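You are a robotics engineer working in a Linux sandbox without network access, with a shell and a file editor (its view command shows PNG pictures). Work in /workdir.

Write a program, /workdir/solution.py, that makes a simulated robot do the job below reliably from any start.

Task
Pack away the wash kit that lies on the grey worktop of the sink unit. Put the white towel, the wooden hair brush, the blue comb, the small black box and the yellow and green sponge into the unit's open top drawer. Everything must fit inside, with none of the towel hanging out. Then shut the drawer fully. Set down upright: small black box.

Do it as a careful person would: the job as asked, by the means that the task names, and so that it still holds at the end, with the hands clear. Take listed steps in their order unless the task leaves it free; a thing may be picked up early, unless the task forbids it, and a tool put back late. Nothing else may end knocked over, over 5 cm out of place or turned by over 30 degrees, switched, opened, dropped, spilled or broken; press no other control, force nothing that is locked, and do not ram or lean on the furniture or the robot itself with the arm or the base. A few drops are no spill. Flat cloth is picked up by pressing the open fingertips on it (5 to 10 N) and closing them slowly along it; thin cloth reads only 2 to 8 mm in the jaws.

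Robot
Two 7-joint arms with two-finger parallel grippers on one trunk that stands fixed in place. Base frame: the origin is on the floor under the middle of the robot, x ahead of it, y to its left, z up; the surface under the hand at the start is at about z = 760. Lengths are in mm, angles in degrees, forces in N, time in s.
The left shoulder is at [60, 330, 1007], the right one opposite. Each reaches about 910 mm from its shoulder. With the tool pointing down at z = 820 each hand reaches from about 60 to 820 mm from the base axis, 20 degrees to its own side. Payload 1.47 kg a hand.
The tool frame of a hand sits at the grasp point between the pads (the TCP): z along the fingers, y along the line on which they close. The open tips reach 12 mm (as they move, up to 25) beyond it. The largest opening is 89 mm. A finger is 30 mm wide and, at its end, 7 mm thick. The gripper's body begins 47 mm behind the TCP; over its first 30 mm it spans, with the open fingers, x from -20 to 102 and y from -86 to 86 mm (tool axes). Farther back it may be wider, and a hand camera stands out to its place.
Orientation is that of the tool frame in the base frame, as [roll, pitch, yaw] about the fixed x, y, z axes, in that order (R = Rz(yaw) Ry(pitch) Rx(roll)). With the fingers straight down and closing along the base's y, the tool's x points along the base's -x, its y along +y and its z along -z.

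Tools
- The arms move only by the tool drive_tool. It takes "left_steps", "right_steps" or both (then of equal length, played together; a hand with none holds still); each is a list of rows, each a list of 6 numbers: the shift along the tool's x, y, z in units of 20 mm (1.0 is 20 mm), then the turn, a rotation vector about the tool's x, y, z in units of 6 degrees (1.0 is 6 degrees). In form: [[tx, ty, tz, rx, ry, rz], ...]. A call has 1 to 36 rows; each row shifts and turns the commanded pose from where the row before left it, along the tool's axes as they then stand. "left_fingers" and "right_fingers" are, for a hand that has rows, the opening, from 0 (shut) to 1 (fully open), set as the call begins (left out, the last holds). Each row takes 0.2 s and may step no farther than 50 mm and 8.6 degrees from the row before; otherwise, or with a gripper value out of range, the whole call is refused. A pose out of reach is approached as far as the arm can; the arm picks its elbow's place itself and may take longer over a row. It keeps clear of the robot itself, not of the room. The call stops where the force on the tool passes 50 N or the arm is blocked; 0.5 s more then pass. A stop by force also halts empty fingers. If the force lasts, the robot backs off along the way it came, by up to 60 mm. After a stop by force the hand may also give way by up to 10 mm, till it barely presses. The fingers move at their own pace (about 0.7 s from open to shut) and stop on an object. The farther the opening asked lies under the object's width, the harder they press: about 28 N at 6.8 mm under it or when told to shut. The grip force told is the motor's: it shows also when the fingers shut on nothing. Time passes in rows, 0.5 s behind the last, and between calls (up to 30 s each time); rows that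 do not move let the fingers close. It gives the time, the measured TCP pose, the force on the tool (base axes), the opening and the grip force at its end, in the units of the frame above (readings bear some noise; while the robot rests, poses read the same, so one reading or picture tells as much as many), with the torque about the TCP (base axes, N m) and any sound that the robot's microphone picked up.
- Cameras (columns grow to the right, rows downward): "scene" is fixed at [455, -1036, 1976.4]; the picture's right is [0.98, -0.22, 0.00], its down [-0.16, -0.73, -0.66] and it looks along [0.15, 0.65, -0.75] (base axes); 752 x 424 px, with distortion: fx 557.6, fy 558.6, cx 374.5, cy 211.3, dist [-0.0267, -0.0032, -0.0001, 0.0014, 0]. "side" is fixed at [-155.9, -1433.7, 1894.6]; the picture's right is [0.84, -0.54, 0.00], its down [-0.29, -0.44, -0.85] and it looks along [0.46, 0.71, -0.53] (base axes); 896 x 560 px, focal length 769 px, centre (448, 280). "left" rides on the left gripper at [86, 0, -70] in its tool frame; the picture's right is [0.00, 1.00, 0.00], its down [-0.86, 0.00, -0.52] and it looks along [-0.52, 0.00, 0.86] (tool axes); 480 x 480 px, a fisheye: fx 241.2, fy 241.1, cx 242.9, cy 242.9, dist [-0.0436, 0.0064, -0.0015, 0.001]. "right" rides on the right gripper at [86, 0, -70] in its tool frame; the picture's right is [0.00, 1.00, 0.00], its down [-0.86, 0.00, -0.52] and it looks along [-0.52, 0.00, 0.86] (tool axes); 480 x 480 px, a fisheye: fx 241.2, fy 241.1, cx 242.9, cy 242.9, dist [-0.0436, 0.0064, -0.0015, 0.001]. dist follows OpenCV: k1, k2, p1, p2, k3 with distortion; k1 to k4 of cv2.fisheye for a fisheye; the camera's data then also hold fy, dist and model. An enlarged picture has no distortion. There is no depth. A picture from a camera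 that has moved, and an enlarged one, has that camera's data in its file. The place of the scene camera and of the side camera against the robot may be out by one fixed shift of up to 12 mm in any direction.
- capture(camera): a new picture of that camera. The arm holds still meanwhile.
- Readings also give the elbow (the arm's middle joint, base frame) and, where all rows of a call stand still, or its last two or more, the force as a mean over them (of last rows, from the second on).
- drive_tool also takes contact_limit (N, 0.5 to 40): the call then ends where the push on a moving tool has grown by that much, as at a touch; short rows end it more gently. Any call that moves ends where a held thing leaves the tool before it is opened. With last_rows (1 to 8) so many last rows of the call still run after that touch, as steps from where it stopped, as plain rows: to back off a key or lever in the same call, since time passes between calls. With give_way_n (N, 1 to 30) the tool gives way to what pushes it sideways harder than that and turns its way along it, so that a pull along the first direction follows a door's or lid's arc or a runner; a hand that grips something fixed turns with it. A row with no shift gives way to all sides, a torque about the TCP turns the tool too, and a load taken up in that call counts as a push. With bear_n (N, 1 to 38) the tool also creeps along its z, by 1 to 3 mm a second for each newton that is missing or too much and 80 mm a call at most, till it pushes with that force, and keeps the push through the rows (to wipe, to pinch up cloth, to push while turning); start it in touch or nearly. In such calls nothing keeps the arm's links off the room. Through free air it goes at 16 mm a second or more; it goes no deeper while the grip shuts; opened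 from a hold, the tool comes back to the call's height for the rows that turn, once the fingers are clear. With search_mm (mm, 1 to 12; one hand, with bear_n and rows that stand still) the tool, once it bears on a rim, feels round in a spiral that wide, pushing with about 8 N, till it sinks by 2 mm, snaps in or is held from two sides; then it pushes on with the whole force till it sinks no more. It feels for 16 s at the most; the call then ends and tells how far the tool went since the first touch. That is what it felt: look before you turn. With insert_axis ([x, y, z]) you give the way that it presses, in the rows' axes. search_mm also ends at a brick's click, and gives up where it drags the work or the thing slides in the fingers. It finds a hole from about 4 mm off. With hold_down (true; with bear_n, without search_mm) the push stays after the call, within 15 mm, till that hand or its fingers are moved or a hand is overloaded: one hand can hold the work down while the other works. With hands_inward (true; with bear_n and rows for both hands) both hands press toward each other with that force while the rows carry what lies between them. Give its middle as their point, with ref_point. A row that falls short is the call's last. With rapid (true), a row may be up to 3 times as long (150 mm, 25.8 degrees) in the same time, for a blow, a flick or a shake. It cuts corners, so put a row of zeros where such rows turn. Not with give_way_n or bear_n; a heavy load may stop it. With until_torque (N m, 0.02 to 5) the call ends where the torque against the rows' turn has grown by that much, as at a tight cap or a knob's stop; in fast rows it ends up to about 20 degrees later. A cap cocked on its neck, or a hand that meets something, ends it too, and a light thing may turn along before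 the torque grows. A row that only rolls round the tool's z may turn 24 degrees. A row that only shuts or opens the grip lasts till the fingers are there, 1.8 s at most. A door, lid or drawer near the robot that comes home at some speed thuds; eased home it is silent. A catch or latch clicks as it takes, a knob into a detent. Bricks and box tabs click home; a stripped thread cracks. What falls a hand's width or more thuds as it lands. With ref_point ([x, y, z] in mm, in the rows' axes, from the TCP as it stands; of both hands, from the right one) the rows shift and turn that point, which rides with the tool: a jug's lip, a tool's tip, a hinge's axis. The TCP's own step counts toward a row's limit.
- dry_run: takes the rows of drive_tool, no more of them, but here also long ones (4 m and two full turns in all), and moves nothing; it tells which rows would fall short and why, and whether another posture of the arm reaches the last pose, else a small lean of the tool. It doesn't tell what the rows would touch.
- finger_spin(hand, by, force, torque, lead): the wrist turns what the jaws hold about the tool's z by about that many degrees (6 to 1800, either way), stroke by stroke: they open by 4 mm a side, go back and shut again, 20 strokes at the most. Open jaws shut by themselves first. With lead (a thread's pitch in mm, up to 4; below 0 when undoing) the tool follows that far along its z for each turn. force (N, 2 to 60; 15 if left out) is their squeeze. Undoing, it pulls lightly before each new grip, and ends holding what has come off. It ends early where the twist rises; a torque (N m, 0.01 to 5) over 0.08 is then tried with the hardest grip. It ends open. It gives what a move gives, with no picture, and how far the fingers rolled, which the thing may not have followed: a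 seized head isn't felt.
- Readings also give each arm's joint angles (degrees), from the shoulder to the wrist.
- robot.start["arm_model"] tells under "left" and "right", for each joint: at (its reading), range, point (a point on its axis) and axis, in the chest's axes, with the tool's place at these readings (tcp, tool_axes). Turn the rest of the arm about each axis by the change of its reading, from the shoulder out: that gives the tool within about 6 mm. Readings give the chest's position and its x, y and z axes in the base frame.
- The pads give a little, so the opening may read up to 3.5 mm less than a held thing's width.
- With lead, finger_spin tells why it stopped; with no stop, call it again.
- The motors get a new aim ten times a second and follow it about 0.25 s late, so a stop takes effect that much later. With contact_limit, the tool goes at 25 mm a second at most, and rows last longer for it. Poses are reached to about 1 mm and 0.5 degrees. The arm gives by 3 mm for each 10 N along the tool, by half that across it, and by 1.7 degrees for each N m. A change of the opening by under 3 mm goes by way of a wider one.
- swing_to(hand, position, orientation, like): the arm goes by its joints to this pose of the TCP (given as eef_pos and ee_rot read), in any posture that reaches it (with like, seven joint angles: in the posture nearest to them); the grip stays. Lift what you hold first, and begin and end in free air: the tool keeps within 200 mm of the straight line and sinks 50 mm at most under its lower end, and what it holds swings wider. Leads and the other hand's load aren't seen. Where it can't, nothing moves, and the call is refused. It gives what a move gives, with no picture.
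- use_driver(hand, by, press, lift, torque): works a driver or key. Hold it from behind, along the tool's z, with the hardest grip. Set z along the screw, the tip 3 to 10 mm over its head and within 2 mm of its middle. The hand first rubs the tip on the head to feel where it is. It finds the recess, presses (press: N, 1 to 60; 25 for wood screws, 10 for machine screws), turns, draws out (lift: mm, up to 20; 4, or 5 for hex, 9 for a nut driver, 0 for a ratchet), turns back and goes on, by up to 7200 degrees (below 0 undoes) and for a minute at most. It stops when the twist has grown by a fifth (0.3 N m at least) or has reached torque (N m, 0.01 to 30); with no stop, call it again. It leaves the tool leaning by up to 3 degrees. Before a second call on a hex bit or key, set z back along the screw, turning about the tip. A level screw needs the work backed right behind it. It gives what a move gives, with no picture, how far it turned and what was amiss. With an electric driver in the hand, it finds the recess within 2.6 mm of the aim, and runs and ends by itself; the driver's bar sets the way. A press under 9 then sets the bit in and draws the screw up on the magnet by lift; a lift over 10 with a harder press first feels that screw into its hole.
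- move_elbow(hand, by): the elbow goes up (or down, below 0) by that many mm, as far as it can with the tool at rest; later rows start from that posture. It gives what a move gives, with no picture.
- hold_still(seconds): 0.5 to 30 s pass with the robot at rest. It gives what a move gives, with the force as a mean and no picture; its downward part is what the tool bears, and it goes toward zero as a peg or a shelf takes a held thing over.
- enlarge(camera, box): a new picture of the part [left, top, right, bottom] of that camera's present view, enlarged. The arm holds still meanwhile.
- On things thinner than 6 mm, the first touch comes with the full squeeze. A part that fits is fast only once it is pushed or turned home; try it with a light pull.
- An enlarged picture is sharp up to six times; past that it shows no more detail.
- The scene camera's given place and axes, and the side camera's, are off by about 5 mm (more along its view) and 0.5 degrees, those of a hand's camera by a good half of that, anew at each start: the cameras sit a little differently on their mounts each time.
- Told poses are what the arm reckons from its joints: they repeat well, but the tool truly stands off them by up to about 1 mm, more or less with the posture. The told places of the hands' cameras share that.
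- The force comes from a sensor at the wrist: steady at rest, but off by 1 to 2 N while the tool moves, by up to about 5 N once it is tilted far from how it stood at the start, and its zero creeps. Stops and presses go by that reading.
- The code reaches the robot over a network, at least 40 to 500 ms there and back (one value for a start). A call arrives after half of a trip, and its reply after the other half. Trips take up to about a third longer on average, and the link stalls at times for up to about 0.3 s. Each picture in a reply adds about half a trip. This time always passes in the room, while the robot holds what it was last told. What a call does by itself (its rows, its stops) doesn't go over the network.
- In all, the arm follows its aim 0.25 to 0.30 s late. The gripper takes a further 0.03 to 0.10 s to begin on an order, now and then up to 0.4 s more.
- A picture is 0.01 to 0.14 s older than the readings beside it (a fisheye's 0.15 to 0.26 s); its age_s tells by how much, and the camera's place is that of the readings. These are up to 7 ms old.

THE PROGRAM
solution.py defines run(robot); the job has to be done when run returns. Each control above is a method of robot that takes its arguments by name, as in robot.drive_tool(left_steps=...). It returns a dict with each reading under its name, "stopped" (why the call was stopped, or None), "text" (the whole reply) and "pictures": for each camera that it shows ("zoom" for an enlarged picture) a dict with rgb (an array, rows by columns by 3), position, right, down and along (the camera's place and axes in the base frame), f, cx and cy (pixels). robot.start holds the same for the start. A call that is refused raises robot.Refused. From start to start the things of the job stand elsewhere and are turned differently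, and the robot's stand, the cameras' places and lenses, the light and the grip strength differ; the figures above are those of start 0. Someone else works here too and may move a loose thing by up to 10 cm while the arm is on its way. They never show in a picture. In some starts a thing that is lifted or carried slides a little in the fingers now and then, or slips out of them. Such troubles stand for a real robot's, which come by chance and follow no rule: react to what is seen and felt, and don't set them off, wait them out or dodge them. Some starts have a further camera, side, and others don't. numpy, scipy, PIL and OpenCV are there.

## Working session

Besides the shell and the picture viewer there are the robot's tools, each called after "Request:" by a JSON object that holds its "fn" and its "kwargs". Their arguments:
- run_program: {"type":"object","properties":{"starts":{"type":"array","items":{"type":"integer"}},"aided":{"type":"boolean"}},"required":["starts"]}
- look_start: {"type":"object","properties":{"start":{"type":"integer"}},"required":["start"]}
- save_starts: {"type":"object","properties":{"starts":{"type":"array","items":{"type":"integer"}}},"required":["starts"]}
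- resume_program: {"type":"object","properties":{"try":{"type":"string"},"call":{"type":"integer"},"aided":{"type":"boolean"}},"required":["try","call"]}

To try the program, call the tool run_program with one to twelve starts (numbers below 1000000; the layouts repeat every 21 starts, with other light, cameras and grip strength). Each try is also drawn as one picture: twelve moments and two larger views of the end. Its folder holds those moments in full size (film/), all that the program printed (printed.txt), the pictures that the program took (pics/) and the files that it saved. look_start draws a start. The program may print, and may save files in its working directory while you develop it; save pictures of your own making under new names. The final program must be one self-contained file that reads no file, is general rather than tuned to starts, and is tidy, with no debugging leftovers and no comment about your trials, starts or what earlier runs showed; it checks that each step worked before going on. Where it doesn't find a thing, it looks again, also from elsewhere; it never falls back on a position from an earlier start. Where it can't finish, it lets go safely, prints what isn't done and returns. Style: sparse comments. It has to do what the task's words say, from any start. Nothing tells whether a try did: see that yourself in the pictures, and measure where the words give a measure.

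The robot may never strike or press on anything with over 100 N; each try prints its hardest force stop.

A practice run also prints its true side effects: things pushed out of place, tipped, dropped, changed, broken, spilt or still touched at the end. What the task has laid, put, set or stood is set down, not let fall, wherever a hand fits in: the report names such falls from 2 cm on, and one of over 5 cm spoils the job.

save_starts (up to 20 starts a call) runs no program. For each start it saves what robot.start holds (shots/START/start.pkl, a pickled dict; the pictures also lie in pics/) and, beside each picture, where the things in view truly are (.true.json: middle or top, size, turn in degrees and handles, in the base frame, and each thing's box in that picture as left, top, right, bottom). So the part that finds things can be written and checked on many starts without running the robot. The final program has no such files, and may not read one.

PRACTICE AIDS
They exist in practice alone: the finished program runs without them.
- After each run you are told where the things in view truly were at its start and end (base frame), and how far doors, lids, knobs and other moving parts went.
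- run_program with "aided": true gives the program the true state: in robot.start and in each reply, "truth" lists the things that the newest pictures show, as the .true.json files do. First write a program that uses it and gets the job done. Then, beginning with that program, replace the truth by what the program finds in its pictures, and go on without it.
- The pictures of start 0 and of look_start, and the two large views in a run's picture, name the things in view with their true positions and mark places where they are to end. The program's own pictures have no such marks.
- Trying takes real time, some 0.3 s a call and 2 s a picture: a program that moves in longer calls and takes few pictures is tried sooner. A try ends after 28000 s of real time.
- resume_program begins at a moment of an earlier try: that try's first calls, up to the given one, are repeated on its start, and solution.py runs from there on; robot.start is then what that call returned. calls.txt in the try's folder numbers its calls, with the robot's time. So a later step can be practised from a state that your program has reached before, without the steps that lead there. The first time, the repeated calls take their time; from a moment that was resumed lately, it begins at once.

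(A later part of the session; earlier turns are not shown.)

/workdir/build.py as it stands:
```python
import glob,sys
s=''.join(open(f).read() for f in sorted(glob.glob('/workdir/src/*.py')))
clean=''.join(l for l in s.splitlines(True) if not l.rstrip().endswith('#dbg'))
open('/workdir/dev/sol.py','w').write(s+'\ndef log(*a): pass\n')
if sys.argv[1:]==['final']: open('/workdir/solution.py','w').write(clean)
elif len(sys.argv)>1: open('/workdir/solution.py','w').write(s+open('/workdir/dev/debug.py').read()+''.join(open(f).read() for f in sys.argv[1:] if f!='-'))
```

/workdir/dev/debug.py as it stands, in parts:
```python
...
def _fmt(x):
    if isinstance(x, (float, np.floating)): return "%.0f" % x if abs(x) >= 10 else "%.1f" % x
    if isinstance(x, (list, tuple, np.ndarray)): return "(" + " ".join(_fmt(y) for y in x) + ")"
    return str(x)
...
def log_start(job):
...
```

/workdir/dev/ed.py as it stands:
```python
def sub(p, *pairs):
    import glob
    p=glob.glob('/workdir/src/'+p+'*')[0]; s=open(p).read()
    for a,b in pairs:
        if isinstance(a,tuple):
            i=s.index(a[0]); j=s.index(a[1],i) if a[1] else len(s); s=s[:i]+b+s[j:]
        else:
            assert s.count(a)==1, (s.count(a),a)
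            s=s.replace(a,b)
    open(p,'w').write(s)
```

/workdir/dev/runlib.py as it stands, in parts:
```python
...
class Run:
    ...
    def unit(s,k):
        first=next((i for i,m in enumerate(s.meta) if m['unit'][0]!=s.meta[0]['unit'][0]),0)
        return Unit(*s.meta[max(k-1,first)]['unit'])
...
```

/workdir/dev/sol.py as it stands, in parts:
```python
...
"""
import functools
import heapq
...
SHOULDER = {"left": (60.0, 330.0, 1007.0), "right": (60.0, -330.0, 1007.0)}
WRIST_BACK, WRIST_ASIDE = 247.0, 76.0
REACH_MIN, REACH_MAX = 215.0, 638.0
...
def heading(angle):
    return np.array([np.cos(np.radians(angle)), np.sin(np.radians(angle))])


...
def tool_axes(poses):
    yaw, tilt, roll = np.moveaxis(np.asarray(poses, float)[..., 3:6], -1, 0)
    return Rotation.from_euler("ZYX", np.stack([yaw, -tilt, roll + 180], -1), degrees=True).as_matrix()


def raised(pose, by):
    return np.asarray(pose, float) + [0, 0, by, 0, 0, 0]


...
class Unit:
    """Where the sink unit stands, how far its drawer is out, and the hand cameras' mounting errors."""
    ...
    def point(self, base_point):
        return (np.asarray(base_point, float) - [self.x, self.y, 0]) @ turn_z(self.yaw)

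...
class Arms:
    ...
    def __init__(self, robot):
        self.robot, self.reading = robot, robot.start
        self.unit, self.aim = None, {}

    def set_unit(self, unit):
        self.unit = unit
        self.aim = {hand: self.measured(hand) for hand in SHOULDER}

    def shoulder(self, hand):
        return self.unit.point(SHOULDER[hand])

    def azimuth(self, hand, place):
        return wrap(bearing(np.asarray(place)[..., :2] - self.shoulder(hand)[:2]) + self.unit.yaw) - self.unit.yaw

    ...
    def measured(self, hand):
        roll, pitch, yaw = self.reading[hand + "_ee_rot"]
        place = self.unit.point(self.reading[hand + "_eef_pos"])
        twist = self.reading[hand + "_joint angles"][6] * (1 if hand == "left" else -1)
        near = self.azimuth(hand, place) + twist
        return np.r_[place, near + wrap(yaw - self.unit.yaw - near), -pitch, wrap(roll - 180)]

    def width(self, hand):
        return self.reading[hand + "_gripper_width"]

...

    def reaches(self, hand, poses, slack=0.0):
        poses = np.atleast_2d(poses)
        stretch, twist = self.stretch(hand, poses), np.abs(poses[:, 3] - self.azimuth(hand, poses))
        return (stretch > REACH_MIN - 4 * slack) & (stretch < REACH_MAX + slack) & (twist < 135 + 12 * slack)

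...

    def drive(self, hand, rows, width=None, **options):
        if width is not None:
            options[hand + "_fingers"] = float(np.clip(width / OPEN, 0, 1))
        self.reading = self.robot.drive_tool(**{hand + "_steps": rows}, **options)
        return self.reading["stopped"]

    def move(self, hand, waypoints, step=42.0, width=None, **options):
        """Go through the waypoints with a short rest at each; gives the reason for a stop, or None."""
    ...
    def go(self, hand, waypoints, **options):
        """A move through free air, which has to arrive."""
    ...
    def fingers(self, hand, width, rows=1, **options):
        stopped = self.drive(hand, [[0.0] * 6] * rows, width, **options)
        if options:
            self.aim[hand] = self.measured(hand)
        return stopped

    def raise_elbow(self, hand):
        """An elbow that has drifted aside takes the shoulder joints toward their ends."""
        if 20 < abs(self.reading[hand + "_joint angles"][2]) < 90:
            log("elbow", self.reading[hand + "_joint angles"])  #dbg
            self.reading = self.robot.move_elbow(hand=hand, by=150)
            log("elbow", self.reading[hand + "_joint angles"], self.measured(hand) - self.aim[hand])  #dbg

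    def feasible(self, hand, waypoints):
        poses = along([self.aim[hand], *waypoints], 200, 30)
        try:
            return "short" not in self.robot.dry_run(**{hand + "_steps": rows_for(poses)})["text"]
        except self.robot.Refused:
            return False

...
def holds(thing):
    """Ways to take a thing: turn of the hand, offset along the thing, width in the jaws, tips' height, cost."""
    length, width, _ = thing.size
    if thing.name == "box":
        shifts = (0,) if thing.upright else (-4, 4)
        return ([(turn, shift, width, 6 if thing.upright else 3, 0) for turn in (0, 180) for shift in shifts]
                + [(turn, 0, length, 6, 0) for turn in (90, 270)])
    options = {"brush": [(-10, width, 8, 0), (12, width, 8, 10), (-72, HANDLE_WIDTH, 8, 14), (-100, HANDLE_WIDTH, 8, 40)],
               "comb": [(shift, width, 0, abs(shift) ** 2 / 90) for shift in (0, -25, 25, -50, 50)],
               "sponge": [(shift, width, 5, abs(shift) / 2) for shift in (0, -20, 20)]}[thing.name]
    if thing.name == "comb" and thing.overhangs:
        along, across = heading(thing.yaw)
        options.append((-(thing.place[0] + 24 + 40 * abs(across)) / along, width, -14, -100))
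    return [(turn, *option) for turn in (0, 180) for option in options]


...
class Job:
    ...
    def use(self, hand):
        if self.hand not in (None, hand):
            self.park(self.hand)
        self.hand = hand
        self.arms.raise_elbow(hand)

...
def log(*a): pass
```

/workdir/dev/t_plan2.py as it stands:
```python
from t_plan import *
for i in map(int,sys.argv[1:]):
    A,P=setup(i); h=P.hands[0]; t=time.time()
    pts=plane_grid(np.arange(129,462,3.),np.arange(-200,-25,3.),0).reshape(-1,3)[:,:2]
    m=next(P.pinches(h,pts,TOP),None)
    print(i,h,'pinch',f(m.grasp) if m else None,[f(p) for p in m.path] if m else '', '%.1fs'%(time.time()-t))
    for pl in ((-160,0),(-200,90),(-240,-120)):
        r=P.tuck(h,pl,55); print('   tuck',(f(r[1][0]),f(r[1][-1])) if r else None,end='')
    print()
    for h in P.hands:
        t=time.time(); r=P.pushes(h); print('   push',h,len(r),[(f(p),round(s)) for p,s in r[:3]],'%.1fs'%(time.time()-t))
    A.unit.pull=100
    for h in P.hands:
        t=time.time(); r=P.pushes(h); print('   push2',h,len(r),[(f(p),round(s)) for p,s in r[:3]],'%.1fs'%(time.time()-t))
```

```bash
cd /workdir/dev && ./L 16.4 170 | grep -v -E "towel patch|elbow" | awk '$1>97 && $1<175' | sed 's/stopped in row [0-9]* ([a-z]* hand): //; s/the force on the tool.*/touch/'; grep -E " reach " ../runs/016_start0/log.txt | awk '$1>295 && $1<357' | uniq -w6 | cut -c1-120; grep -n -E " (307|308|309|31[0-9]|32[0-7])\.[0-9] s" ../runs/016_start0/calls.txt | head -16;  grep -E " (23[0-9]|24[0-9])\.[0-9] s" ../runs/016_start0/calls.txt
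```

```text
100.2 seen#9 brush(357 55 240) e1.9 d(-1 1 -3) | comb(57 47 100) e2.3 d(-4 1 -0)
104.5 move brush (352 52 945 -100 40 0.0) 87 12 (174 24 945 -40 40 0.0) 4
109.7 approach stopped (1.5 10 20 0.1 -0.1 0.3) (-0.2 1.6 0.5)
111.8 seen#10 comb(58 48 -80) e2.5 d(-3 2 -0)
115.3 seen#11 brush(315 101 248) e2.8 d(1 0 3) | comb(62 46 -82) e3.8 d(1 0 -2) | box(328 274 63) e1.3 d(-1 -2 -0) | sponge(183 237 43) e3.6 d(-1 0 0)
119.4 seen#12 brush(315 102 243) e2.1 d(0 1 -2) | comb(57 47 100) e2.1 d(-3 1 -1) | sponge(182 235 41) e3.5 d(-2 -2 -2)
121.5 move brush (320 115 945 -107 20 0.0) 81 12 (166 42 945 -50 20 0.0) 4
130.8 grip brush (0.9 0.6 0.7 0.1 0.0 0.2) 51 22 (-0.5 1.2 0.5)
135.3 carried (166 43 957 -50 20 -0.1) 51 23 (-0.3 0.3 -0.7) None
135.3 held brush (3.6 2.5 1.8) tilt 1
137.8 lower 0.4 (-0.5 0.5 1.1) 51 touch
140.9 seen#15 brush(176 29 303) e2.3 d(-3 -0 -4) | box(329 275 62) e1.1 d(0 -1 -1)
144.5 seen#16 brush(176 29 303) e2.1 d(-3 -0 -3) | comb(59 46 100) e2.3 d(-2 1 -1) | box(328 274 64) e1.2 d(-1 -2 1)
147.5 move brush (170 38 942 -57 5.0 0.0) 75 12 (-191 -85 792 -90 5.0 0.0) 5
156.6 grip brush (0.0 0.6 0.0 0.3 -0.2 0.0) 50 23 (-0.3 0.3 2.7)
163.0 carried (-191 -85 909 -90 4.7 0.0) 0.0 19 (-0.8 -0.0 0.4) the held thing left the tool; the commanded pose is now the measured one
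166.5 seen#18 brush(-226 -93 284) e2.9 d(-1 0 -2) | comb(61 45 98) e4.0 d(0 -1 -2)
166.5 no move brush
171.6 seen#19 brush(-231 -90 280) e3.5 d(-6 3 -6) | comb(62 46 -82) e4.2 d(2 -0 -2) | box(328 275 63) e1.3 d(-0 -2 -1) | sponge(183 237 42) e3.6 d(-1 0 -1)
171.6 no move brush
298.8 reach right (267 241 1016 -27 55 0.0) 2 (-13 -22 22 151 9.8 51 -89)
305.4 reach right (266 242 1016 -27 55 0.0) 1 (26 48 -10 58 -47 44 76)
327.5 reach right (77 18 1036 -0.2 0.0 0.0) None (-26 5.8 17 106 -154 -15 148)
356.8 reach right (77 18 1036 -0.4 0.0 0.0) None (1.5 53 -28 26 -154 -87 170)
196:196 307.5 s drive_tool
197:197 309.4 s drive_tool
198:198 313.5 s drive_tool
199:199 315.1 s drive_tool
200:200 315.3 s capture
201:201 316.7 s drive_tool
202:202 317.9 s drive_tool
203:203 321.7 s drive_tool
204:204 321.9 s capture
205:205 324.1 s drive_tool
206:206 325.4 s drive_tool
207:207 327.5 s drive_tool
208:208 327.6 s capture
146 234.0 s drive_tool
147 234.2 s capture
148 235.3 s enlarge
149 236.4 s dry_run
150 236.5 s dry_run
151 237.6 s drive_tool
152 238.7 s drive_tool
153 242.8 s drive_tool
154 244.5 s drive_tool
155 244.6 s capture
156 246.7 s drive_tool
157 248.0 s drive_tool
```

```bash
cd /workdir && cat > dev/x_light.py <<'E'

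def run(robot):
    job = Job(robot); log_start(job); A = job.arms
    A.set_unit(Unit(577, -382, -0.2, 351))
    h = "right"
    def show(tag):
        r = robot.capture(camera=h); t = [t for t in r["truth"] if t["name"] == "small black box"]; p = A.measured(h)
        print(tag, A.reading["clock"], _fmt(p), A.width(h), A.reading[h + "_gripper_force"], t and (_fmt((A.unit.point(t[0]["centre"]) - p[:3]) @ tool_axes(p)), t[0]["tilt"]), _fmt(A.reading[h + "_joint angles"]))
    A.fingers(h, 0); show("shut")
    A.fingers(h, A.width(h) - 2.5); show("light")
    A.move(h, [raised(A.aim[h], 12)], step=12); show("lifted")
    for w in np.linspace(A.aim[h], [65, 20, 954, 0, 55, 0], 4)[1:]:
        A.move(h, [w], step=25); show("w")
    A.move(h, [np.array([65, 20, 942, 0, 55, 0.])], step=3, contact_limit=4); show("down")
E
python3 build.py dev/x_light.py
```

```text
(no output)
```

Request:
{"fn": "resume_program", "kwargs": {"try": "016_start0", "call": 155, "aided": true}}

```text
start 0: the program ran to its end; ended at 257 s after 14 calls; force stops 0; side effects: papers box is still touched; picture: runs/017_start0/film.png
truly, at the start (base frame, mm): white neck towel middle [874.0, -497.0, 913.0], its own corners [[707.0, -394.0, 920.0], [699.0, -569.0, 913.0], [1031.0, -585.0, 920.0], [1039.0, -411.0, 913.0]], 100% lying open; top wash unit drawer inside top [541.0, -380.0, 760.0], turned -90.0 degrees; wooden hair brush middle [802.0, -318.0, 928.0], turned -159.0 degrees; comb middle [786.0, -240.0, 912.0], turned 180.0 degrees; sponge middle [892.0, -163.0, 926.0]; small black box middle [871.0, -57.0, 930.0], turned -128.0 degrees; top wash unit drawer middle [476.0, -380.0, 780.0], slid to 350.0 (shut 0.0, open 475.0)
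truly, at the end (base frame, mm): white neck towel middle [572.0, -397.0, 780.0], its own corners [[485.0, -331.0, 767.0], [498.0, -444.0, 767.0], [570.0, -469.0, 767.0], [545.0, -330.0, 762.0]], 31% lying open; top wash unit drawer inside top [541.0, -380.0, 760.0], turned -90.0 degrees; wooden hair brush middle [388.0, -432.0, 778.0], turned 93.0 degrees; comb middle [454.0, -432.0, 761.0], turned -90.0 degrees; sponge middle [892.0, -163.0, 926.0]; small black box middle [669.0, -363.0, 930.0], turned -179.0 degrees; top wash unit drawer middle [476.0, -380.0, 780.0], slid to 350.0 (shut 0.0, open 475.0); second wash unit drawer middle [826.0, -380.0, 636.0], slid to 0.0 (shut 0.0, open 475.0)
truly, parts that move: top wash unit drawer slides from 0 (shut) to 475 (open) mm: 350 at the start, 350 to 350 on the way, 350 at the end; second wash unit drawer slides from 0 (shut) to 475 (open) mm: 0 at the start, 0 to 0 on the way, 0 at the end; third wash unit drawer slides from 0 (shut) to 475 (open) mm: 0 at the start, 0 to 0 on the way, 0 at the end; tap lever turns from 0 (shut) to 40 (open) degrees: -0 at the start, -0 to -0 on the way, -0 at the end; tap spout turns from 0 (shut) to 60 (open) degrees: 0 at the start, 0 to 0 on the way, 0 at the end
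shut 246.0 (285 315 944 52 55 0.0) 34.0 28.0 ('(-4.0 -0.5 19)', 0) (7.4 60 12 50 44 34 -72)
light 247.7 (285 315 944 52 55 0.0) 34.0 7.2 ('(-4.0 -0.5 19)', 0) (7.4 60 12 50 44 34 -72)
lifted 249.2 (285 315 956 52 55 0.0) 34.0 7.5 ('(-4.1 -0.7 19)', 0) (7.6 60 12 49 43 35 -70)
w 251.2 (211 217 955 35 55 -0.1) 34.0 7.2 ('(-4.1 -0.6 19)', 0) (-5.1 35 23 92 65 9.3 -87)
w 253.3 (138 118 954 17 55 0.3) 34.0 7.2 ('(-4.5 -0.3 19)', 0) (-13 22 26 105 115 -0.7 -125)
w 255.5 (64 20 955 -0.5 55 0.3) 34.4 7.6 ('(-3.9 -0.9 38)', 0) (4.9 8.4 -5.4 117 157 1.3 -156)
down 256.9 (63 19 955 -0.4 55 0.3) 34.0 7.6 ('(-3.9 -0.4 37)', 0) (9.4 8.3 -9.5 118 153 1.2 -152)
```

```bash
cd /workdir && cat > dev/x_swing.py <<'E'

def run(robot):
    job = Job(robot); log_start(job); A = job.arms
    A.set_unit(Unit(577, -382, -0.2, 351))
    h = "right"
    def show(tag): print(tag, A.reading["clock"], _fmt(A.measured(h)), _fmt(A.reading[h + "_joint angles"]), _fmt(A.reading[h + "_elbow"]))
    show("at")
    A.move(h, [np.array([0, 20, 1200, 0, 45, 0.])]); show("up")
    for pos, rot in (([500, -360, 1200], [180, 0, 0]), ([500, -360, 1150], [180, -30, 0]), ([560, -360, 1200], [180, -45, 0]), ([450, -500, 1200], [180, 0, -20])):
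        try:
            A.reading = robot.swing_to(hand=h, position=pos, orientation=rot, like=[0, 10, 0, 90, 0, 70, 0]); show("swung")
            break
        except robot.Refused as e: print("refused", e)
E
python3 build.py dev/x_swing.py
```

```text
(no output)
```

Request:
{"fn": "resume_program", "kwargs": {"try": "016_start0", "call": 208}}

```text
start 0: the program ran to its end; ended at 333 s after 2 calls; force stops 0; side effects: none; picture: runs/018_start0/film.png
truly, at the start (base frame, mm): white neck towel middle [874.0, -497.0, 913.0], its own corners [[707.0, -394.0, 920.0], [699.0, -569.0, 913.0], [1031.0, -585.0, 920.0], [1039.0, -411.0, 913.0]], 100% lying open; top wash unit drawer inside top [541.0, -380.0, 760.0], turned -90.0 degrees; wooden hair brush middle [802.0, -318.0, 928.0], turned -159.0 degrees; comb middle [786.0, -240.0, 912.0], turned 180.0 degrees; sponge middle [892.0, -163.0, 926.0]; small black box middle [871.0, -57.0, 930.0], turned -128.0 degrees; top wash unit drawer middle [476.0, -380.0, 780.0], slid to 350.0 (shut 0.0, open 475.0)
truly, at the end (base frame, mm): white neck towel middle [572.0, -397.0, 780.0], its own corners [[485.0, -331.0, 767.0], [498.0, -444.0, 767.0], [570.0, -469.0, 767.0], [545.0, -330.0, 762.0]], 31% lying open; top wash unit drawer inside top [541.0, -380.0, 760.0], turned -90.0 degrees; wooden hair brush middle [388.0, -432.0, 778.0], turned 93.0 degrees; comb middle [454.0, -432.0, 761.0], turned -90.0 degrees; sponge middle [655.0, -363.0, 926.0]; small black box middle [386.0, -281.0, 779.0], turned -91.0 degrees; top wash unit drawer middle [477.0, -380.0, 780.0], slid to 350.0 (shut 0.0, open 475.0)
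truly, parts that move: top wash unit drawer slides from 0 (shut) to 475 (open) mm: 350 at the start, 350 to 350 on the way, 350 at the end; tap lever turns from 0 (shut) to 40 (open) degrees: -0 at the start, -0 to -0 on the way, -0 at the end; tap spout turns from 0 (shut) to 60 (open) degrees: 0 at the start, 0 to 0 on the way, 0 at the end; second wash unit drawer slides from 0 (shut) to 475 (open) mm: 0 at the start, 0 to 0 on the way, 0 at the end
at 326.1 (68 19 1041 -0.5 55 0.7) (-26 5.9 18 106 -156 -15 151) (139 -351 1293)
up 328.1 (-0.9 20 1201 0.1 45 0.0) (-14 3.5 8.5 77 -176 -54 174) (129 -339 1296)
swung 333.0 (-77 22 1200 0.2 -0.0 0.1) (-7.3 -1.4 3.3 80 0.2 102 -4.0) (105 -333 1301)
```

```bash
cd /workdir/dev && python3 - <<'E'
from ed import sub
sub('50',
(("    def reaches(self","    def drive(self"),'''    def forearm_axes(self, hand, wrist):
        """With the elbow up: the way from the wrist back to the shoulder, its upward normal, and the forearm's angle to it."""
        back = self.shoulder(hand) - wrist
        span = np.linalg.norm(back, axis=1)[:, None]
        up = [0, 0, 1] - back * back[:, 2:] / span ** 2
        angle = np.arccos(((span ** 2 + FOREARM ** 2 - UPPER_ARM ** 2) / (2 * span * FOREARM)).clip(0, 1))
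        return back / span, up / (np.linalg.norm(up, axis=1)[:, None] + 1e-9), angle

    def reaches(self, hand, poses, slack=0.0):
        """Whether the arm gets to each pose with its wrist neither wound up nor nearly straight."""
        poses = np.atleast_2d(poses)
        wrist, down = self.wrist(hand, poses)[0], tool_axes(poses)[..., 2]
        stretch, twist = np.linalg.norm(wrist - self.shoulder(hand), axis=1), np.abs(poses[:, 3] - self.azimuth(hand, poses))
        back, up, angle = self.forearm_axes(hand, wrist)
        angle = angle + np.radians(12.5)
        straight = -np.sum(down * (back * np.cos(angle) + up * np.sin(angle)), 1)
        upward = np.sum(down * (up * np.cos(angle) - back * np.sin(angle)), 1)
        bent = (straight < np.cos(np.radians(min(28 - 2 * slack, 30)))) & (upward < 0.5 * np.sqrt(1 - straight.clip(-1, 1) ** 2))
        return (stretch > REACH_MIN - 4 * slack) & (stretch < REACH_MAX + slack) & (twist < 135 + 12 * slack) & bent

    def forearm(self, hand, poses):
        """Spheres round the wrist and the forearm."""
        wrist, inward, aside = self.wrist(hand, poses)
        back, up, angle = self.forearm_axes(hand, wrist)
        way = back * np.cos(angle) + 0.7 * up * np.sin(angle)
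        return np.stack([wrist - 38 * inward, wrist + 40 * aside, wrist - 40 * aside]
                        + [wrist + d * way for d in (0, 70, 140, 210, 280)], 1), 50.0

'''),
(("    def raise_elbow(self","    def feasible(self"),'''    def tidy_posture(self, hand):
        """Keep the elbow up and the wrist unflipped, so that the joints stay far from their ends."""
        joints, pose = self.reading[hand + "_joint angles"], self.aim[hand]
        if abs(joints[2]) > 95 or abs(joints[4]) > 135 or joints[5] < 0:
            inward, yaw = -heading(self.azimuth(hand, pose)), self.azimuth(hand, (0, 0)) + self.unit.yaw
            ways = ([raised(pose, 40), np.r_[pose[:2] + d * inward, max(pose[2], 1160), pose[3:]]] for d in (0, 80, 160))
            way = next((way for way in ways if self.feasible(hand, way)), None)
            if way:
                self.go(hand, way)
                home, first = np.r_[SHOULDER[hand][:2] + 440 * heading(yaw), 1200], yaw if hand == "right" else -yaw
                with contextlib.suppress(self.robot.Refused):
                    self.reading = self.robot.swing_to(hand=hand, position=home.tolist(), orientation=[180, 0, float(yaw)],
                                                       like=[float(first), 5, 0, 85, 0, 85, 0])
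                self.aim[hand] = self.measured(hand)
            log("swing", joints, bool(way), self.reading[hand + "_joint angles"])  #dbg
        elif abs(joints[2]) > self.elbow_play:
            with contextlib.suppress(self.robot.Refused):
                self.reading = self.robot.move_elbow(hand=hand, by=150)
            self.aim[hand] = self.measured(hand)
            self.elbow_play = max(abs(self.reading[hand + "_joint angles"][2]) + 8, 30)
            log("elbow", joints, self.reading[hand + "_joint angles"])  #dbg

'''),
("        self.unit, self.aim = None, {}\n","        self.unit, self.aim, self.elbow_play = None, {}, 20.0\n"))
sub('10',("import functools","import contextlib\nimport functools"),("WRIST_BACK, WRIST_ASIDE = 247.0, 76.0","UPPER_ARM, FOREARM, WRIST_BACK, WRIST_ASIDE = 298.0, 351.0, 247.0, 76.0"))
sub('60',("[(turn, shift, width, 6 if thing.upright else 3, 0) for turn in (0, 180) for shift in shifts]","[(turn, shift, width, 3, 0) for turn in (0, 180) for shift in shifts]"),
("[(turn, 0, length, 6, 0) for turn in (90, 270)]","[(turn, 0, length, 3, 0) for turn in (90, 270)]"))
sub('70',("self.arms.raise_elbow(hand)","self.arms.tidy_posture(hand)"))
E
cd .. && python3 build.py && cd dev && (python3 t_plan.py 0 1 2 3 4 5 6 7 8 9 10 > /tmp/a2.txt & python3 t_plan.py 11 12 13 14 15 16 17 18 19 20 > /tmp/b2.txt; wait; cat /tmp/a2.txt /tmp/b2.txt | cut -c1-135 | sed 's/\[(.*//' | grep -E "^[0-9]|NO|box|sponge.*FETCH|brush.*FETCH| h(42|65)"); python3 t_plan2.py 0 1 3 13 | cut -c1-250
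```

```text
0 
   box right (289 315 939 52 55) o60 s629 j43 h12 n4 d0 -> (66 15 939 30 55) s368 FETCH route 2 0.2s
   box right (70 14 942 50 35) o72 s457 j43 h65 n4 d0 -> (69 25 942 -40 35) s425 FETCH route 1 1.4s
   box NO MOVE (75 20) 210 1.1s
   sponge right (310 220 939 -27 55) o86 s635 j43 h12 n4 d0 -> (119 99 939 -30 55) s422 FETCH route 1 0.2s
   sponge right (125 95 936 -30 0) o86 s593 j43 h65 n5 d0 -> (-112 94 786 -90 0) s331  route 1 0.2s
1 
   brush left (410 106 945 19 40) o75 s628 j43 h42 n4 d0 -> (200 66 945 -90 40) s470 FETCH route 1 0.3s
   brush left (200 60 942 -90 5) o75 s583 j43 h42 n5 d0 -> (-190 -85 792 -90 5) s559  route 1 0.3s
   comb left (166 237 934 24 0) o66 s454 j43 h42 n4 d-0 -> (28 -0 934 -0 0) s566 FETCH route 1 0.2s
   box left (364 208 938 45 60) o56 s586 j41 h12 n4 d0 -> (64 -30 938 -0 60) s530 FETCH route 2 0.4s
   box left (77 -23 942 -110 35) o72 s506 j43 h65 n4 d0 -> (68 -3 942 -20 35) s484 FETCH route 2 0.8s
   box NO MOVE (75 -5) 90 0.5s
2 
   brush left (261 40 945 9 20) o75 s608 j43 h12 n4 d0 -> (120 4 945 -120 20) s560 FETCH route 1 0.4s
   box left (213 319 940 -63 50) o60 s279 j43 h12 n4 d0 -> (100 30 940 -90 50) s405 FETCH route 1 0.8s
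   box left (102 27 942 -110 35) o72 s482 j43 h42 n4 d0 -> (68 22 942 -20 35) s460 FETCH route 1 1.6s
   box NO MOVE (75 20) 270 0.7s
3 
   box left (50 261 938 58 60) o56 s348 j43 h12 n4 d0 -> (64 20 938 0 60) s356 FETCH route 1 1.0s
   box left (77 27 942 -110 35) o72 s438 j43 h65 n4 d0 -> (68 19 942 10 35) s424 FETCH route 2 2.1s
   box left (67 15 940 30 50) o60 s471 j43 h12 n5 d0 -> (-165 92 790 60 50) s436  route 1 0.4s
4 
   brush left (364 68 945 -97 35) o87 s623 j35 h12 n4 d0 -> (183 45 945 -100 35) s504 FETCH route 1 0.3s
   box left (325 265 938 63 60) o56 s588 j39 h12 n4 d0 -> (65 26 938 -30 60) s385 FETCH route 1 0.9s
   box left (76 27 942 -100 35) o72 s447 j43 h42 n4 d0 -> (68 21 942 -10 35) s482 FETCH route 2 1.6s
   box NO MOVE (75 20) 240 1.2s
5 
   comb left (275 86 937 -52 10) o66 s583 j43 h65 n4 d-0 -> (34 10 937 -0 10) s543 FETCH route 1 0.3s
   box left (121 80 940 23 50) o60 s517 j43 h12 n4 d0 -> (67 25 940 -30 50) s403 FETCH route 1 0.7s
   box left (68 21 942 -10 35) o72 s482 j43 h42 n4 d0 -> (76 27 942 -100 35) s447 FETCH route 1 1.5s
   box right (70 12 940 60 50) o60 s622 j43 h12 n4 d0 -> (-195 92 790 120 50) s531  route 1 0.9s
6 
   box left (401 121 940 22 50) o60 s604 j21 h12 n4 d0 -> (67 25 940 -30 50) s403 FETCH route 1 0.2s
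   box left (68 21 942 -10 35) o72 s482 j43 h42 n4 d0 -> (76 27 942 -100 35) s447 FETCH route 1 1.5s
   box right (70 12 940 60 50) o60 s622 j43 h12 n4 d0 -> (-195 92 790 120 50) s531  route 1 0.9s
7 
   box left (250 237 940 -2 55) o62 s349 j43 h12 n4 d0 -> (65 24 940 -20 55) s418 FETCH route 1 1.0s
   box left (76 27 942 -100 35) o72 s447 j43 h42 n4 d0 -> (68 21 942 -10 35) s482 FETCH route 2 1.5s
   box NO MOVE (75 20) 240 1.1s
   sponge left (55 283 936 -27 0) o86 s355 j43 h42 n5 d0 -> (-112 94 786 -90 0) s410  route 1 0.2s
8 
   brush left (202 101 941 -30 0) o75 s572 j43 h42 n5 d0 -> (-190 -14 791 -90 0) s510  route 1 0.3s
   comb left (205 239 934 -46 0) o66 s480 j35 h42 n4 d-0 -> (28 -0 934 0 0) s566 FETCH route 1 0.3s
   box left (376 126 938 -12 60) o72 s490 j15 h12 n4 d0 -> (64 -28 938 -10 60) s493 FETCH route 2 0.2s
   box left (67 -23 939 -40 55) o66 s423 j43 h12 n4 d0 -> (90 -9 939 20 55) s587 FETCH route 1 1.0s
   box right (92 -10 940 30 50) o60 s568 j43 h12 n5 d0 -> (-195 92 790 120 50) s531  route 1 0.6s
9 
   box left (159 310 940 38 50) o60 s368 j43 h12 n4 d0 -> (67 25 940 -30 50) s403 FETCH route 1 0.9s
   box left (68 21 942 -10 35) o72 s482 j43 h42 n4 d0 -> (76 27 942 -100 35) s447 FETCH route 1 1.4s
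   box right (70 12 940 60 50) o60 s622 j43 h12 n4 d0 -> (-195 92 790 120 50) s531  route 1 0.9s
10 
   box left (288 335 942 9 35) o72 s379 j43 h65 n4 d0 -> (76 27 942 -100 35) s447 FETCH route 1 1.0s
   box left (76 27 942 -100 35) o72 s447 j43 h42 n4 d0 -> (68 21 942 -10 35) s482 FETCH route 1 1.5s
   box NO MOVE (75 20) 60 1.1s
11 
   box left (287 248 940 44 50) o60 s507 j4 h12 n4 d0 -> (67 25 940 -30 50) s403 FETCH route 1 1.0s
   box left (68 21 942 -10 35) o72 s482 j43 h42 n4 d0 -> (76 27 942 -100 35) s447 FETCH route 1 1.4s
   box right (70 12 940 60 50) o60 s622 j43 h12 n4 d0 -> (-195 92 790 120 50) s531  route 1 0.9s
12 
   box right (300 49 942 9 35) o72 s621 j43 h12 n4 d0 -> (69 25 942 -40 35) s425 FETCH route 1 0.1s
   box right (69 25 942 -40 35) o72 s425 j43 h65 n4 d0 -> (70 14 942 50 35) s457 FETCH route 1 1.4s
   box right (67 15 940 30 50) o60 s378 j43 h12 n5 d0 -> (-195 92 790 120 50) s371  route 1 0.3s
13 
   box right (239 8 940 40 50) o60 s616 j43 h12 n4 d0 -> (67 15 940 30 50) s426 FETCH route 1 0.1s
   box right (70 14 942 50 35) o72 s504 j43 h12 n4 d0 -> (69 25 942 -40 35) s473 FETCH route 1 1.3s
   box NO MOVE (75 20) 210 0.9s
14 
   box left (192 329 940 35 50) o60 s358 j43 h12 n4 d0 -> (67 25 940 -30 50) s403 FETCH route 1 0.9s
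   box left (68 21 942 -10 35) o72 s482 j43 h42 n4 d0 -> (76 27 942 -100 35) s447 FETCH route 1 1.5s
   box right (70 12 940 60 50) o60 s622 j43 h12 n4 d0 -> (-195 92 790 120 50) s531  route 2 0.9s
15 
   brush left (277 108 943 11 10) o75 s591 j43 h65 n5 d0 -> (-190 -12 793 -90 10) s466  route 1 0.3s
   box left (174 62 938 -10 60) o56 s433 j43 h12 n4 d0 -> (65 26 938 -30 60) s385 FETCH route 1 0.6s
   box left (76 27 942 -100 35) o72 s447 j43 h42 n4 d0 -> (68 21 942 -10 35) s482 FETCH route 2 1.5s
   box NO MOVE (75 20) 240 1.1s
16 
   box left (155 127 940 -83 50) o60 s361 j43 h12 n4 d0 -> (100 30 940 -90 50) s405 FETCH route 1 0.7s
   box left (102 27 942 -110 35) o72 s482 j43 h42 n4 d0 -> (68 22 942 -20 35) s460 FETCH route 1 1.4s
   box NO MOVE (75 20) 90 0.7s
17 
   box left (381 132 940 33 50) o60 s617 j43 h12 n4 d0 -> (67 25 940 -30 50) s403 FETCH route 1 0.2s
   box left (68 21 942 -10 35) o72 s482 j43 h42 n4 d0 -> (76 27 942 -100 35) s447 FETCH route 1 1.5s
   box right (70 12 940 60 50) o60 s622 j43 h12 n4 d0 -> (-195 92 790 120 50) s531  route 1 0.9s
18 
   box left (160 232 942 -78 35) o61 s334 j43 h65 n4 d0 -> (68 22 942 -20 35) s460 FETCH route 1 1.1s
   box left (68 22 942 -20 35) o72 s460 j43 h42 n4 d0 -> (77 27 942 -110 35) s466 FETCH route 1 1.4s
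   box NO MOVE (75 20) 0 0.5s
19 
   box right (192 289 940 -20 50) o66 s593 j43 h12 n4 d0 -> (68 26 940 -40 50) s436 FETCH route 1 0.2s
   box right (70 26 942 -50 35) o72 s492 j43 h12 n4 d0 -> (69 15 942 40 35) s483 FETCH route 1 1.0s
   box right (70 12 940 60 50) o60 s509 j43 h12 n5 d0 -> (-195 92 790 120 50) s418  route 1 0.3s
20 
   box left (192 318 940 -67 50) o60 s268 j43 h12 n4 d0 -> (100 30 940 -90 50) s405 FETCH route 1 0.9s
   box left (102 27 942 -110 35) o72 s482 j43 h42 n4 d0 -> (68 22 942 -20 35) s460 FETCH route 1 1.4s
   box NO MOVE (75 20) 270 0.7s
0 right pinch None  7.2s
   tuck None   tuck None   tuck None
   push right 142 [('(-335 -140 790 30 75 0)', 358), ('(-335 -140 825 30 75 0)', 358), ('(-333 -165 858 -30 15 30)', 252)] 0.4s
   push left 0 [] 0.5s
   push2 right 30 [('(-87 -165 825 0 60 15)', 108), ('(-85 -140 790 30 75 0)', 108), ('(-85 -140 825 30 75 0)', 108)] 0.7s
   push2 left 43 [('(-87 140 825 -0 60 0)', 108), ('(-87 165 825 0 60 0)', 108), ('(-86 140 790 0 75 0)', 108)] 0.4s
1 left pinch (295 -74 939 -53 30 0) ['(289 -66 989 -53 30 0)', '(277 -51 1173 -53 45 0)', '(-117 0 1173 0 30 0)', '(-117 0 910 0 30 0)', '(-70 0 812 0 35 0)'] 0.2s
   tuck ('(-183 0 789 0 25 0)', '(-35 0 789 0 50 0)')   tuck ('(-214 70 785 20 0 0)', '(-33 66 789 20 50 0)')   tuck ('(-249 -70 788 0 -15 0)', '(-35 -70 789 0 50 0)')
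   push left 57 [('(-327 0 858 -90 0 30)', 252), ('(-333 0 858 -30 30 0)', 252), ('(-330 0 858 -60 30 15)', 252)] 0.8s
   push right 243 [('(-334 -140 858 0 30 15)', 287), ('(-333 -140 858 30 30 0)', 252), ('(-336 -140 825 0 45 15)', 323)] 0.5s
   push2 left 80 [('(-87 140 825 0 60 0)', 108), ('(-85 -140 825 -30 75 0)', 108), ('(-87 165 825 0 60 0)', 108)] 1.0s
   push2 right 29 [('(-87 -140 825 0 60 15)', 108), ('(-87 -165 825 0 60 15)', 108), ('(-85 -140 790 30 75 0)', 108)] 0.7s
3 left pinch (282 -77 938 -41 20 0) ['(282 -77 988 -41 20 0)', '(282 -77 1181 -41 40 0)', '(-117 0 1181 0 30 0)', '(-117 0 910 0 30 0)', '(-70 0 812 0 35 0)'] 0.2s
   tuck ('(-183 0 789 0 25 0)', '(-35 0 789 0 50 0)')   tuck ('(-214 55 785 20 0 0)', '(-33 51 789 20 50 0)')   tuck ('(-249 -70 788 0 -15 0)', '(-35 -70 789 0 50 0)')
   push left 388 [('(-330 0 858 -60 0 30)', 252), ('(-327 0 858 -90 0 30)', 252), ('(-335 0 858 -30 45 0)', 252)] 0.7s
   push right 24 [('(-337 140 825 0 60 15)', 182), ('(-337 140 858 0 60 15)', 182), ('(-337 165 825 0 60 15)', 182)] 0.1s
   push2 left 83 [('(-87 -140 825 0 60 0)', 108), ('(-86 140 790 0 75 0)', 108), ('(-87 -165 825 0 60 0)', 108)] 0.9s
   push2 right 0 [] 0.1s
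13 right pinch None  7.2s
   tuck None   tuck None   tuck None
   push right 143 [('(-335 -140 790 30 75 0)', 358), ('(-335 -140 825 30 75 0)', 358), ('(-336 -165 825 30 60 0)', 323)] 0.4s
   push left 0 [] 0.5s
   push2 right 29 [('(-87 -165 825 0 60 15)', 108), ('(-85 -140 790 30 75 0)', 108), ('(-85 -140 825 30 75 0)', 108)] 0.8s
   push2 left 36 [('(-87 140 825 0 60 0)', 108), ('(-87 165 825 0 60 0)', 108), ('(-86 140 790 0 75 0)', 108)] 0.4s
```

```bash
cd /workdir && wc -l src/* && cat src/50_arms.py
```

```text
   73 src/10_models.py
  105 src/20_camera.py
  138 src/30_unit.py
  305 src/40_things.py
   74 src/45_cloth.py
  217 src/50_arms.py
  384 src/60_plan.py
  397 src/70_job.py
 1693 total


@functools.cache
def hand_spheres(width):
    """The gripper as spheres (x, y, z, radius) in tool axes: the fingers, and all the rest."""
    tip, half = tip_reach(width), width / 2
    knuckle = np.array([np.interp(width, [0, 30, 58, OPEN], values) for values in ([45, 60, 70, 79], [-42, -46, -54, -68])])
    fingers, rest = [], []
    for side in (-1, 1):
        fingers += [(x, side * (half + 3.5), tip - d, 3.5) for x in (-12.5, 0, 12.5) for d in (3.5, 12, 21, 30, 39)]
        fingers += [(0, side * (half + 6), tip - d, 7.5) for d in (14, 22, 30)]
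        joint = np.array([half + 7, tip - 45])
        for y, z in [*np.linspace(joint, knuckle, 4), *np.linspace(knuckle, (48, -88), 3)[1:]]:
            rest.append((0, side * y, z, 10))
        rest += [(side * 7, y, -58, 11) for y in (-40, 40)]
        for z, depth in ((-57, 15), (-75, 17), (-95, 20), (-118, 23), (-142, 26)):
            rest += [(side * depth, y, z, 11) for y in (-41, -20, 0, 20, 41)]
    rest += [(0, y, z, 25) for y in (-27, 27) for z in (-85, -110, -135)]
    rest += [(-47, y, z, 10) for y in (-9, 9) for z in (-90, -101, -112)]
    rest += [(93, 0, -82, 19), (70, 0, -101, 8), (52, 0, -113, 8)]
    rest += [(0, 0, z, 42) for z in (-165, -200, -235, -265)] + [(0, 0, -165, 57)]
    return np.array(fingers), np.array(rest)


def block(low, high):
    return (*np.add(low, high) / 2, *np.subtract(high, low) / 2, 0, 0)


def gaps(points, blocks):
    """Distance, up to 100, from each point to the nearest block (centre, half size, yaw, rounding of its upright edges)."""
    nearest = np.full(points.shape[:-1], 100.0)
    low, high = points.reshape(-1, 3).min(0) - 100, points.reshape(-1, 3).max(0) + 100
    for u, v, z, a, b, c, yaw, radius in blocks:
        extent = np.array([a, b, c] if yaw == 0 else [a + b, a + b, c])
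        if np.any([u, v, z] + extent < low) or np.any([u, v, z] - extent > high):
            continue
        local = np.abs((points - [u, v, z]) @ turn_z(yaw)) - [a - radius, b - radius, c]
        x, y, up = np.moveaxis(local, -1, 0)
        flat = np.hypot(np.maximum(x, 0), np.maximum(y, 0)) + np.minimum(np.maximum(x, y), 0) - radius
        nearest = np.minimum(nearest, np.hypot(np.maximum(flat, 0), np.maximum(up, 0)) + np.minimum(np.maximum(flat, up), 0))
    return nearest


def in_space(poses, points):
    poses = np.atleast_2d(poses)
    return poses[:, None, :3] + np.einsum("nij,kj->nki", tool_axes(poses), points[:, :3])


def between(start, end, step, turn):
    """Evenly spaced poses after `start`, up to `end`."""
    change = np.subtract(end, start)
    count = int(max(np.linalg.norm(change[:3]) / step, np.linalg.norm(change[3:]) / turn)) + 1
    return start + np.outer(np.arange(1, count + 1) / count, change)


def along(waypoints, step=18.0, turn=8.0):
    return np.vstack([waypoints[0], *(between(a, b, step, turn) for a, b in zip(waypoints, waypoints[1:]))])


def rows_for(poses):
    axes = tool_axes(poses)
    shifts = np.einsum("nji,nj->ni", axes[:-1], np.diff(poses[:, :3], axis=0))
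    turns = Rotation.from_matrix(np.swapaxes(axes[:-1], 1, 2) @ axes[1:]).as_rotvec(degrees=True)
    return np.c_[shifts / 20, turns / 6].tolist()


class Arms:
    """The robot's arms and hand cameras, addressed in the unit's frame."""

    def __init__(self, robot):
        self.robot, self.reading = robot, robot.start
        self.unit, self.aim, self.elbow_play = None, {}, 20.0

    def set_unit(self, unit):
        self.unit = unit
        self.aim = {hand: self.measured(hand) for hand in SHOULDER}

    def shoulder(self, hand):
        return self.unit.point(SHOULDER[hand])

    def azimuth(self, hand, place):
        return wrap(bearing(np.asarray(place)[..., :2] - self.shoulder(hand)[:2]) + self.unit.yaw) - self.unit.yaw

    def unwound(self, hand, poses):
        """The same poses with the yaw that twists the wrist least."""
        poses = np.array(poses, float)
        azimuth = self.azimuth(hand, poses)
        poses[..., 3] = azimuth + wrap(poses[..., 3] - azimuth)
        return poses

    def measured(self, hand):
        roll, pitch, yaw = self.reading[hand + "_ee_rot"]
        place = self.unit.point(self.reading[hand + "_eef_pos"])
        twist = self.reading[hand + "_joint angles"][6] * (1 if hand == "left" else -1)
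        near = self.azimuth(hand, place) + twist
        return np.r_[place, near + wrap(yaw - self.unit.yaw - near), -pitch, wrap(roll - 180)]

    def width(self, hand):
        return self.reading[hand + "_gripper_width"]

    def force(self, hand):
        return np.array(self.reading[hand + "_contact_force"]) @ turn_z(self.unit.yaw)

    def wrist(self, hand, poses):
        poses = np.atleast_2d(poses)
        down = tool_axes(poses)[..., 2]
        behind = poses[:, :3] - WRIST_BACK * down
        inward = self.shoulder(hand) - behind
        inward -= down * np.sum(inward * down, 1)[:, None]
        inward /= np.linalg.norm(inward, axis=1)[:, None] + 1e-9
        return behind + WRIST_ASIDE * inward, inward, np.cross(inward, down)

    def stretch(self, hand, poses):
        return np.linalg.norm(self.wrist(hand, poses)[0] - self.shoulder(hand), axis=1)

    def forearm_axes(self, hand, wrist):
        """With the elbow up: the way from the wrist back to the shoulder, its upward normal, and the forearm's angle to it."""
        back = self.shoulder(hand) - wrist
        span = np.linalg.norm(back, axis=1)[:, None]
        up = [0, 0, 1] - back * back[:, 2:] / span ** 2
        angle = np.arccos(((span ** 2 + FOREARM ** 2 - UPPER_ARM ** 2) / (2 * span * FOREARM)).clip(0, 1))
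        return back / span, up / (np.linalg.norm(up, axis=1)[:, None] + 1e-9), angle

    def reaches(self, hand, poses, slack=0.0):
        """Whether the arm gets to each pose with its wrist neither wound up nor nearly straight."""
        poses = np.atleast_2d(poses)
        wrist, down = self.wrist(hand, poses)[0], tool_axes(poses)[..., 2]
        stretch, twist = np.linalg.norm(wrist - self.shoulder(hand), axis=1), np.abs(poses[:, 3] - self.azimuth(hand, poses))
        back, up, angle = self.forearm_axes(hand, wrist)
        angle = angle + np.radians(12.5)
        straight = -np.sum(down * (back * np.cos(angle) + up * np.sin(angle)), 1)
        upward = np.sum(down * (up * np.cos(angle) - back * np.sin(angle)), 1)
        bent = (straight < np.cos(np.radians(min(28 - 2 * slack, 30)))) & (upward < 0.5 * np.sqrt(1 - straight.clip(-1, 1) ** 2))
        return (stretch > REACH_MIN - 4 * slack) & (stretch < REACH_MAX + slack) & (twist < 135 + 12 * slack) & bent

    def forearm(self, hand, poses):
        """Spheres round the wrist and the forearm."""
        wrist, inward, aside = self.wrist(hand, poses)
        back, up, angle = self.forearm_axes(hand, wrist)
        way = back * np.cos(angle) + 0.7 * up * np.sin(angle)
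        return np.stack([wrist - 38 * inward, wrist + 40 * aside, wrist - 40 * aside]
                        + [wrist + d * way for d in (0, 70, 140, 210, 280)], 1), 50.0

    def drive(self, hand, rows, width=None, **options):
        if width is not None:
            options[hand + "_fingers"] = float(np.clip(width / OPEN, 0, 1))
        self.reading = self.robot.drive_tool(**{hand + "_steps": rows}, **options)
        return self.reading["stopped"]

    def move(self, hand, waypoints, step=42.0, width=None, **options):
        """Go through the waypoints with a short rest at each; gives the reason for a stop, or None."""
        poses = [self.aim[hand]]
        for waypoint in waypoints:
            poses += [*between(poses[-1], waypoint, step, 7.5), np.array(waypoint, float)]
        stopped = None
        for first in range(0, len(poses) - 1, 36):
            stopped = self.drive(hand, rows_for(np.array(poses[first:first + 37])), width, **options)
            width = None
            if stopped:
                break
        now = self.measured(hand)
        now[3] = poses[-1][3] + wrap(now[3] - poses[-1][3]) if not stopped else now[3]
        arrived = not stopped and np.all(np.abs(now - poses[-1]) < [2.5, 2.5, 2.5, 1.2, 1.2, 1.2])
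        self.aim[hand] = poses[-1] if arrived else now
        return stopped

    def go(self, hand, waypoints, **options):
        """A move through free air, which has to arrive."""
        for _ in range(2):
            stopped = self.move(hand, waypoints, **options)
            miss = np.abs(self.aim[hand] - waypoints[-1])
            if stopped or miss.max() > 25:
                raise Trouble(stopped or "the arm fell short")
            if not miss.any():
                return
            waypoints, options = waypoints[-1:], {}

    def fingers(self, hand, width, rows=1, **options):
        stopped = self.drive(hand, [[0.0] * 6] * rows, width, **options)
        if options:
            self.aim[hand] = self.measured(hand)
        return stopped

    def tidy_posture(self, hand):
        """Keep the elbow up and the wrist unflipped, so that the joints stay far from their ends."""
        joints, pose = self.reading[hand + "_joint angles"], self.aim[hand]
        if abs(joints[2]) > 95 or abs(joints[4]) > 135 or joints[5] < 0:
            inward, yaw = -heading(self.azimuth(hand, pose)), self.azimuth(hand, (0, 0)) + self.unit.yaw
            ways = ([raised(pose, 40), np.r_[pose[:2] + d * inward, max(pose[2], 1160), pose[3:]]] for d in (0, 80, 160))
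            way = next((way for way in ways if self.feasible(hand, way)), None)
            if way:
                self.go(hand, way)
                home, first = np.r_[SHOULDER[hand][:2] + 440 * heading(yaw), 1200], yaw if hand == "right" else -yaw
                with contextlib.suppress(self.robot.Refused):
                    self.reading = self.robot.swing_to(hand=hand, position=home.tolist(), orientation=[180, 0, float(yaw)],
                                                       like=[float(first), 5, 0, 85, 0, 85, 0])
                self.aim[hand] = self.measured(hand)
            log("swing", joints, bool(way), self.reading[hand + "_joint angles"])  #dbg
        elif abs(joints[2]) > self.elbow_play:
            with contextlib.suppress(self.robot.Refused):
                self.reading = self.robot.move_elbow(hand=hand, by=150)
            self.aim[hand] = self.measured(hand)
            self.elbow_play = max(abs(self.reading[hand + "_joint angles"][2]) + 8, 30)
            log("elbow", joints, self.reading[hand + "_joint angles"])  #dbg

    def feasible(self, hand, waypoints):
        poses = along([self.aim[hand], *waypoints], 200, 30)
        try:
            return "short" not in self.robot.dry_run(**{hand + "_steps": rows_for(poses)})["text"]
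        except self.robot.Refused:
            return False

    def picture(self, camera, box=None):
        reply = self.robot.capture(camera=camera) if box is None else self.robot.enlarge(camera=camera, box=box)
        self.shot = reply  #dbg
        picture = reply["pictures"][camera if box is None else "zoom"]
        return View(picture, camera, self.width(camera)) if camera in SHOULDER else View(picture)
```

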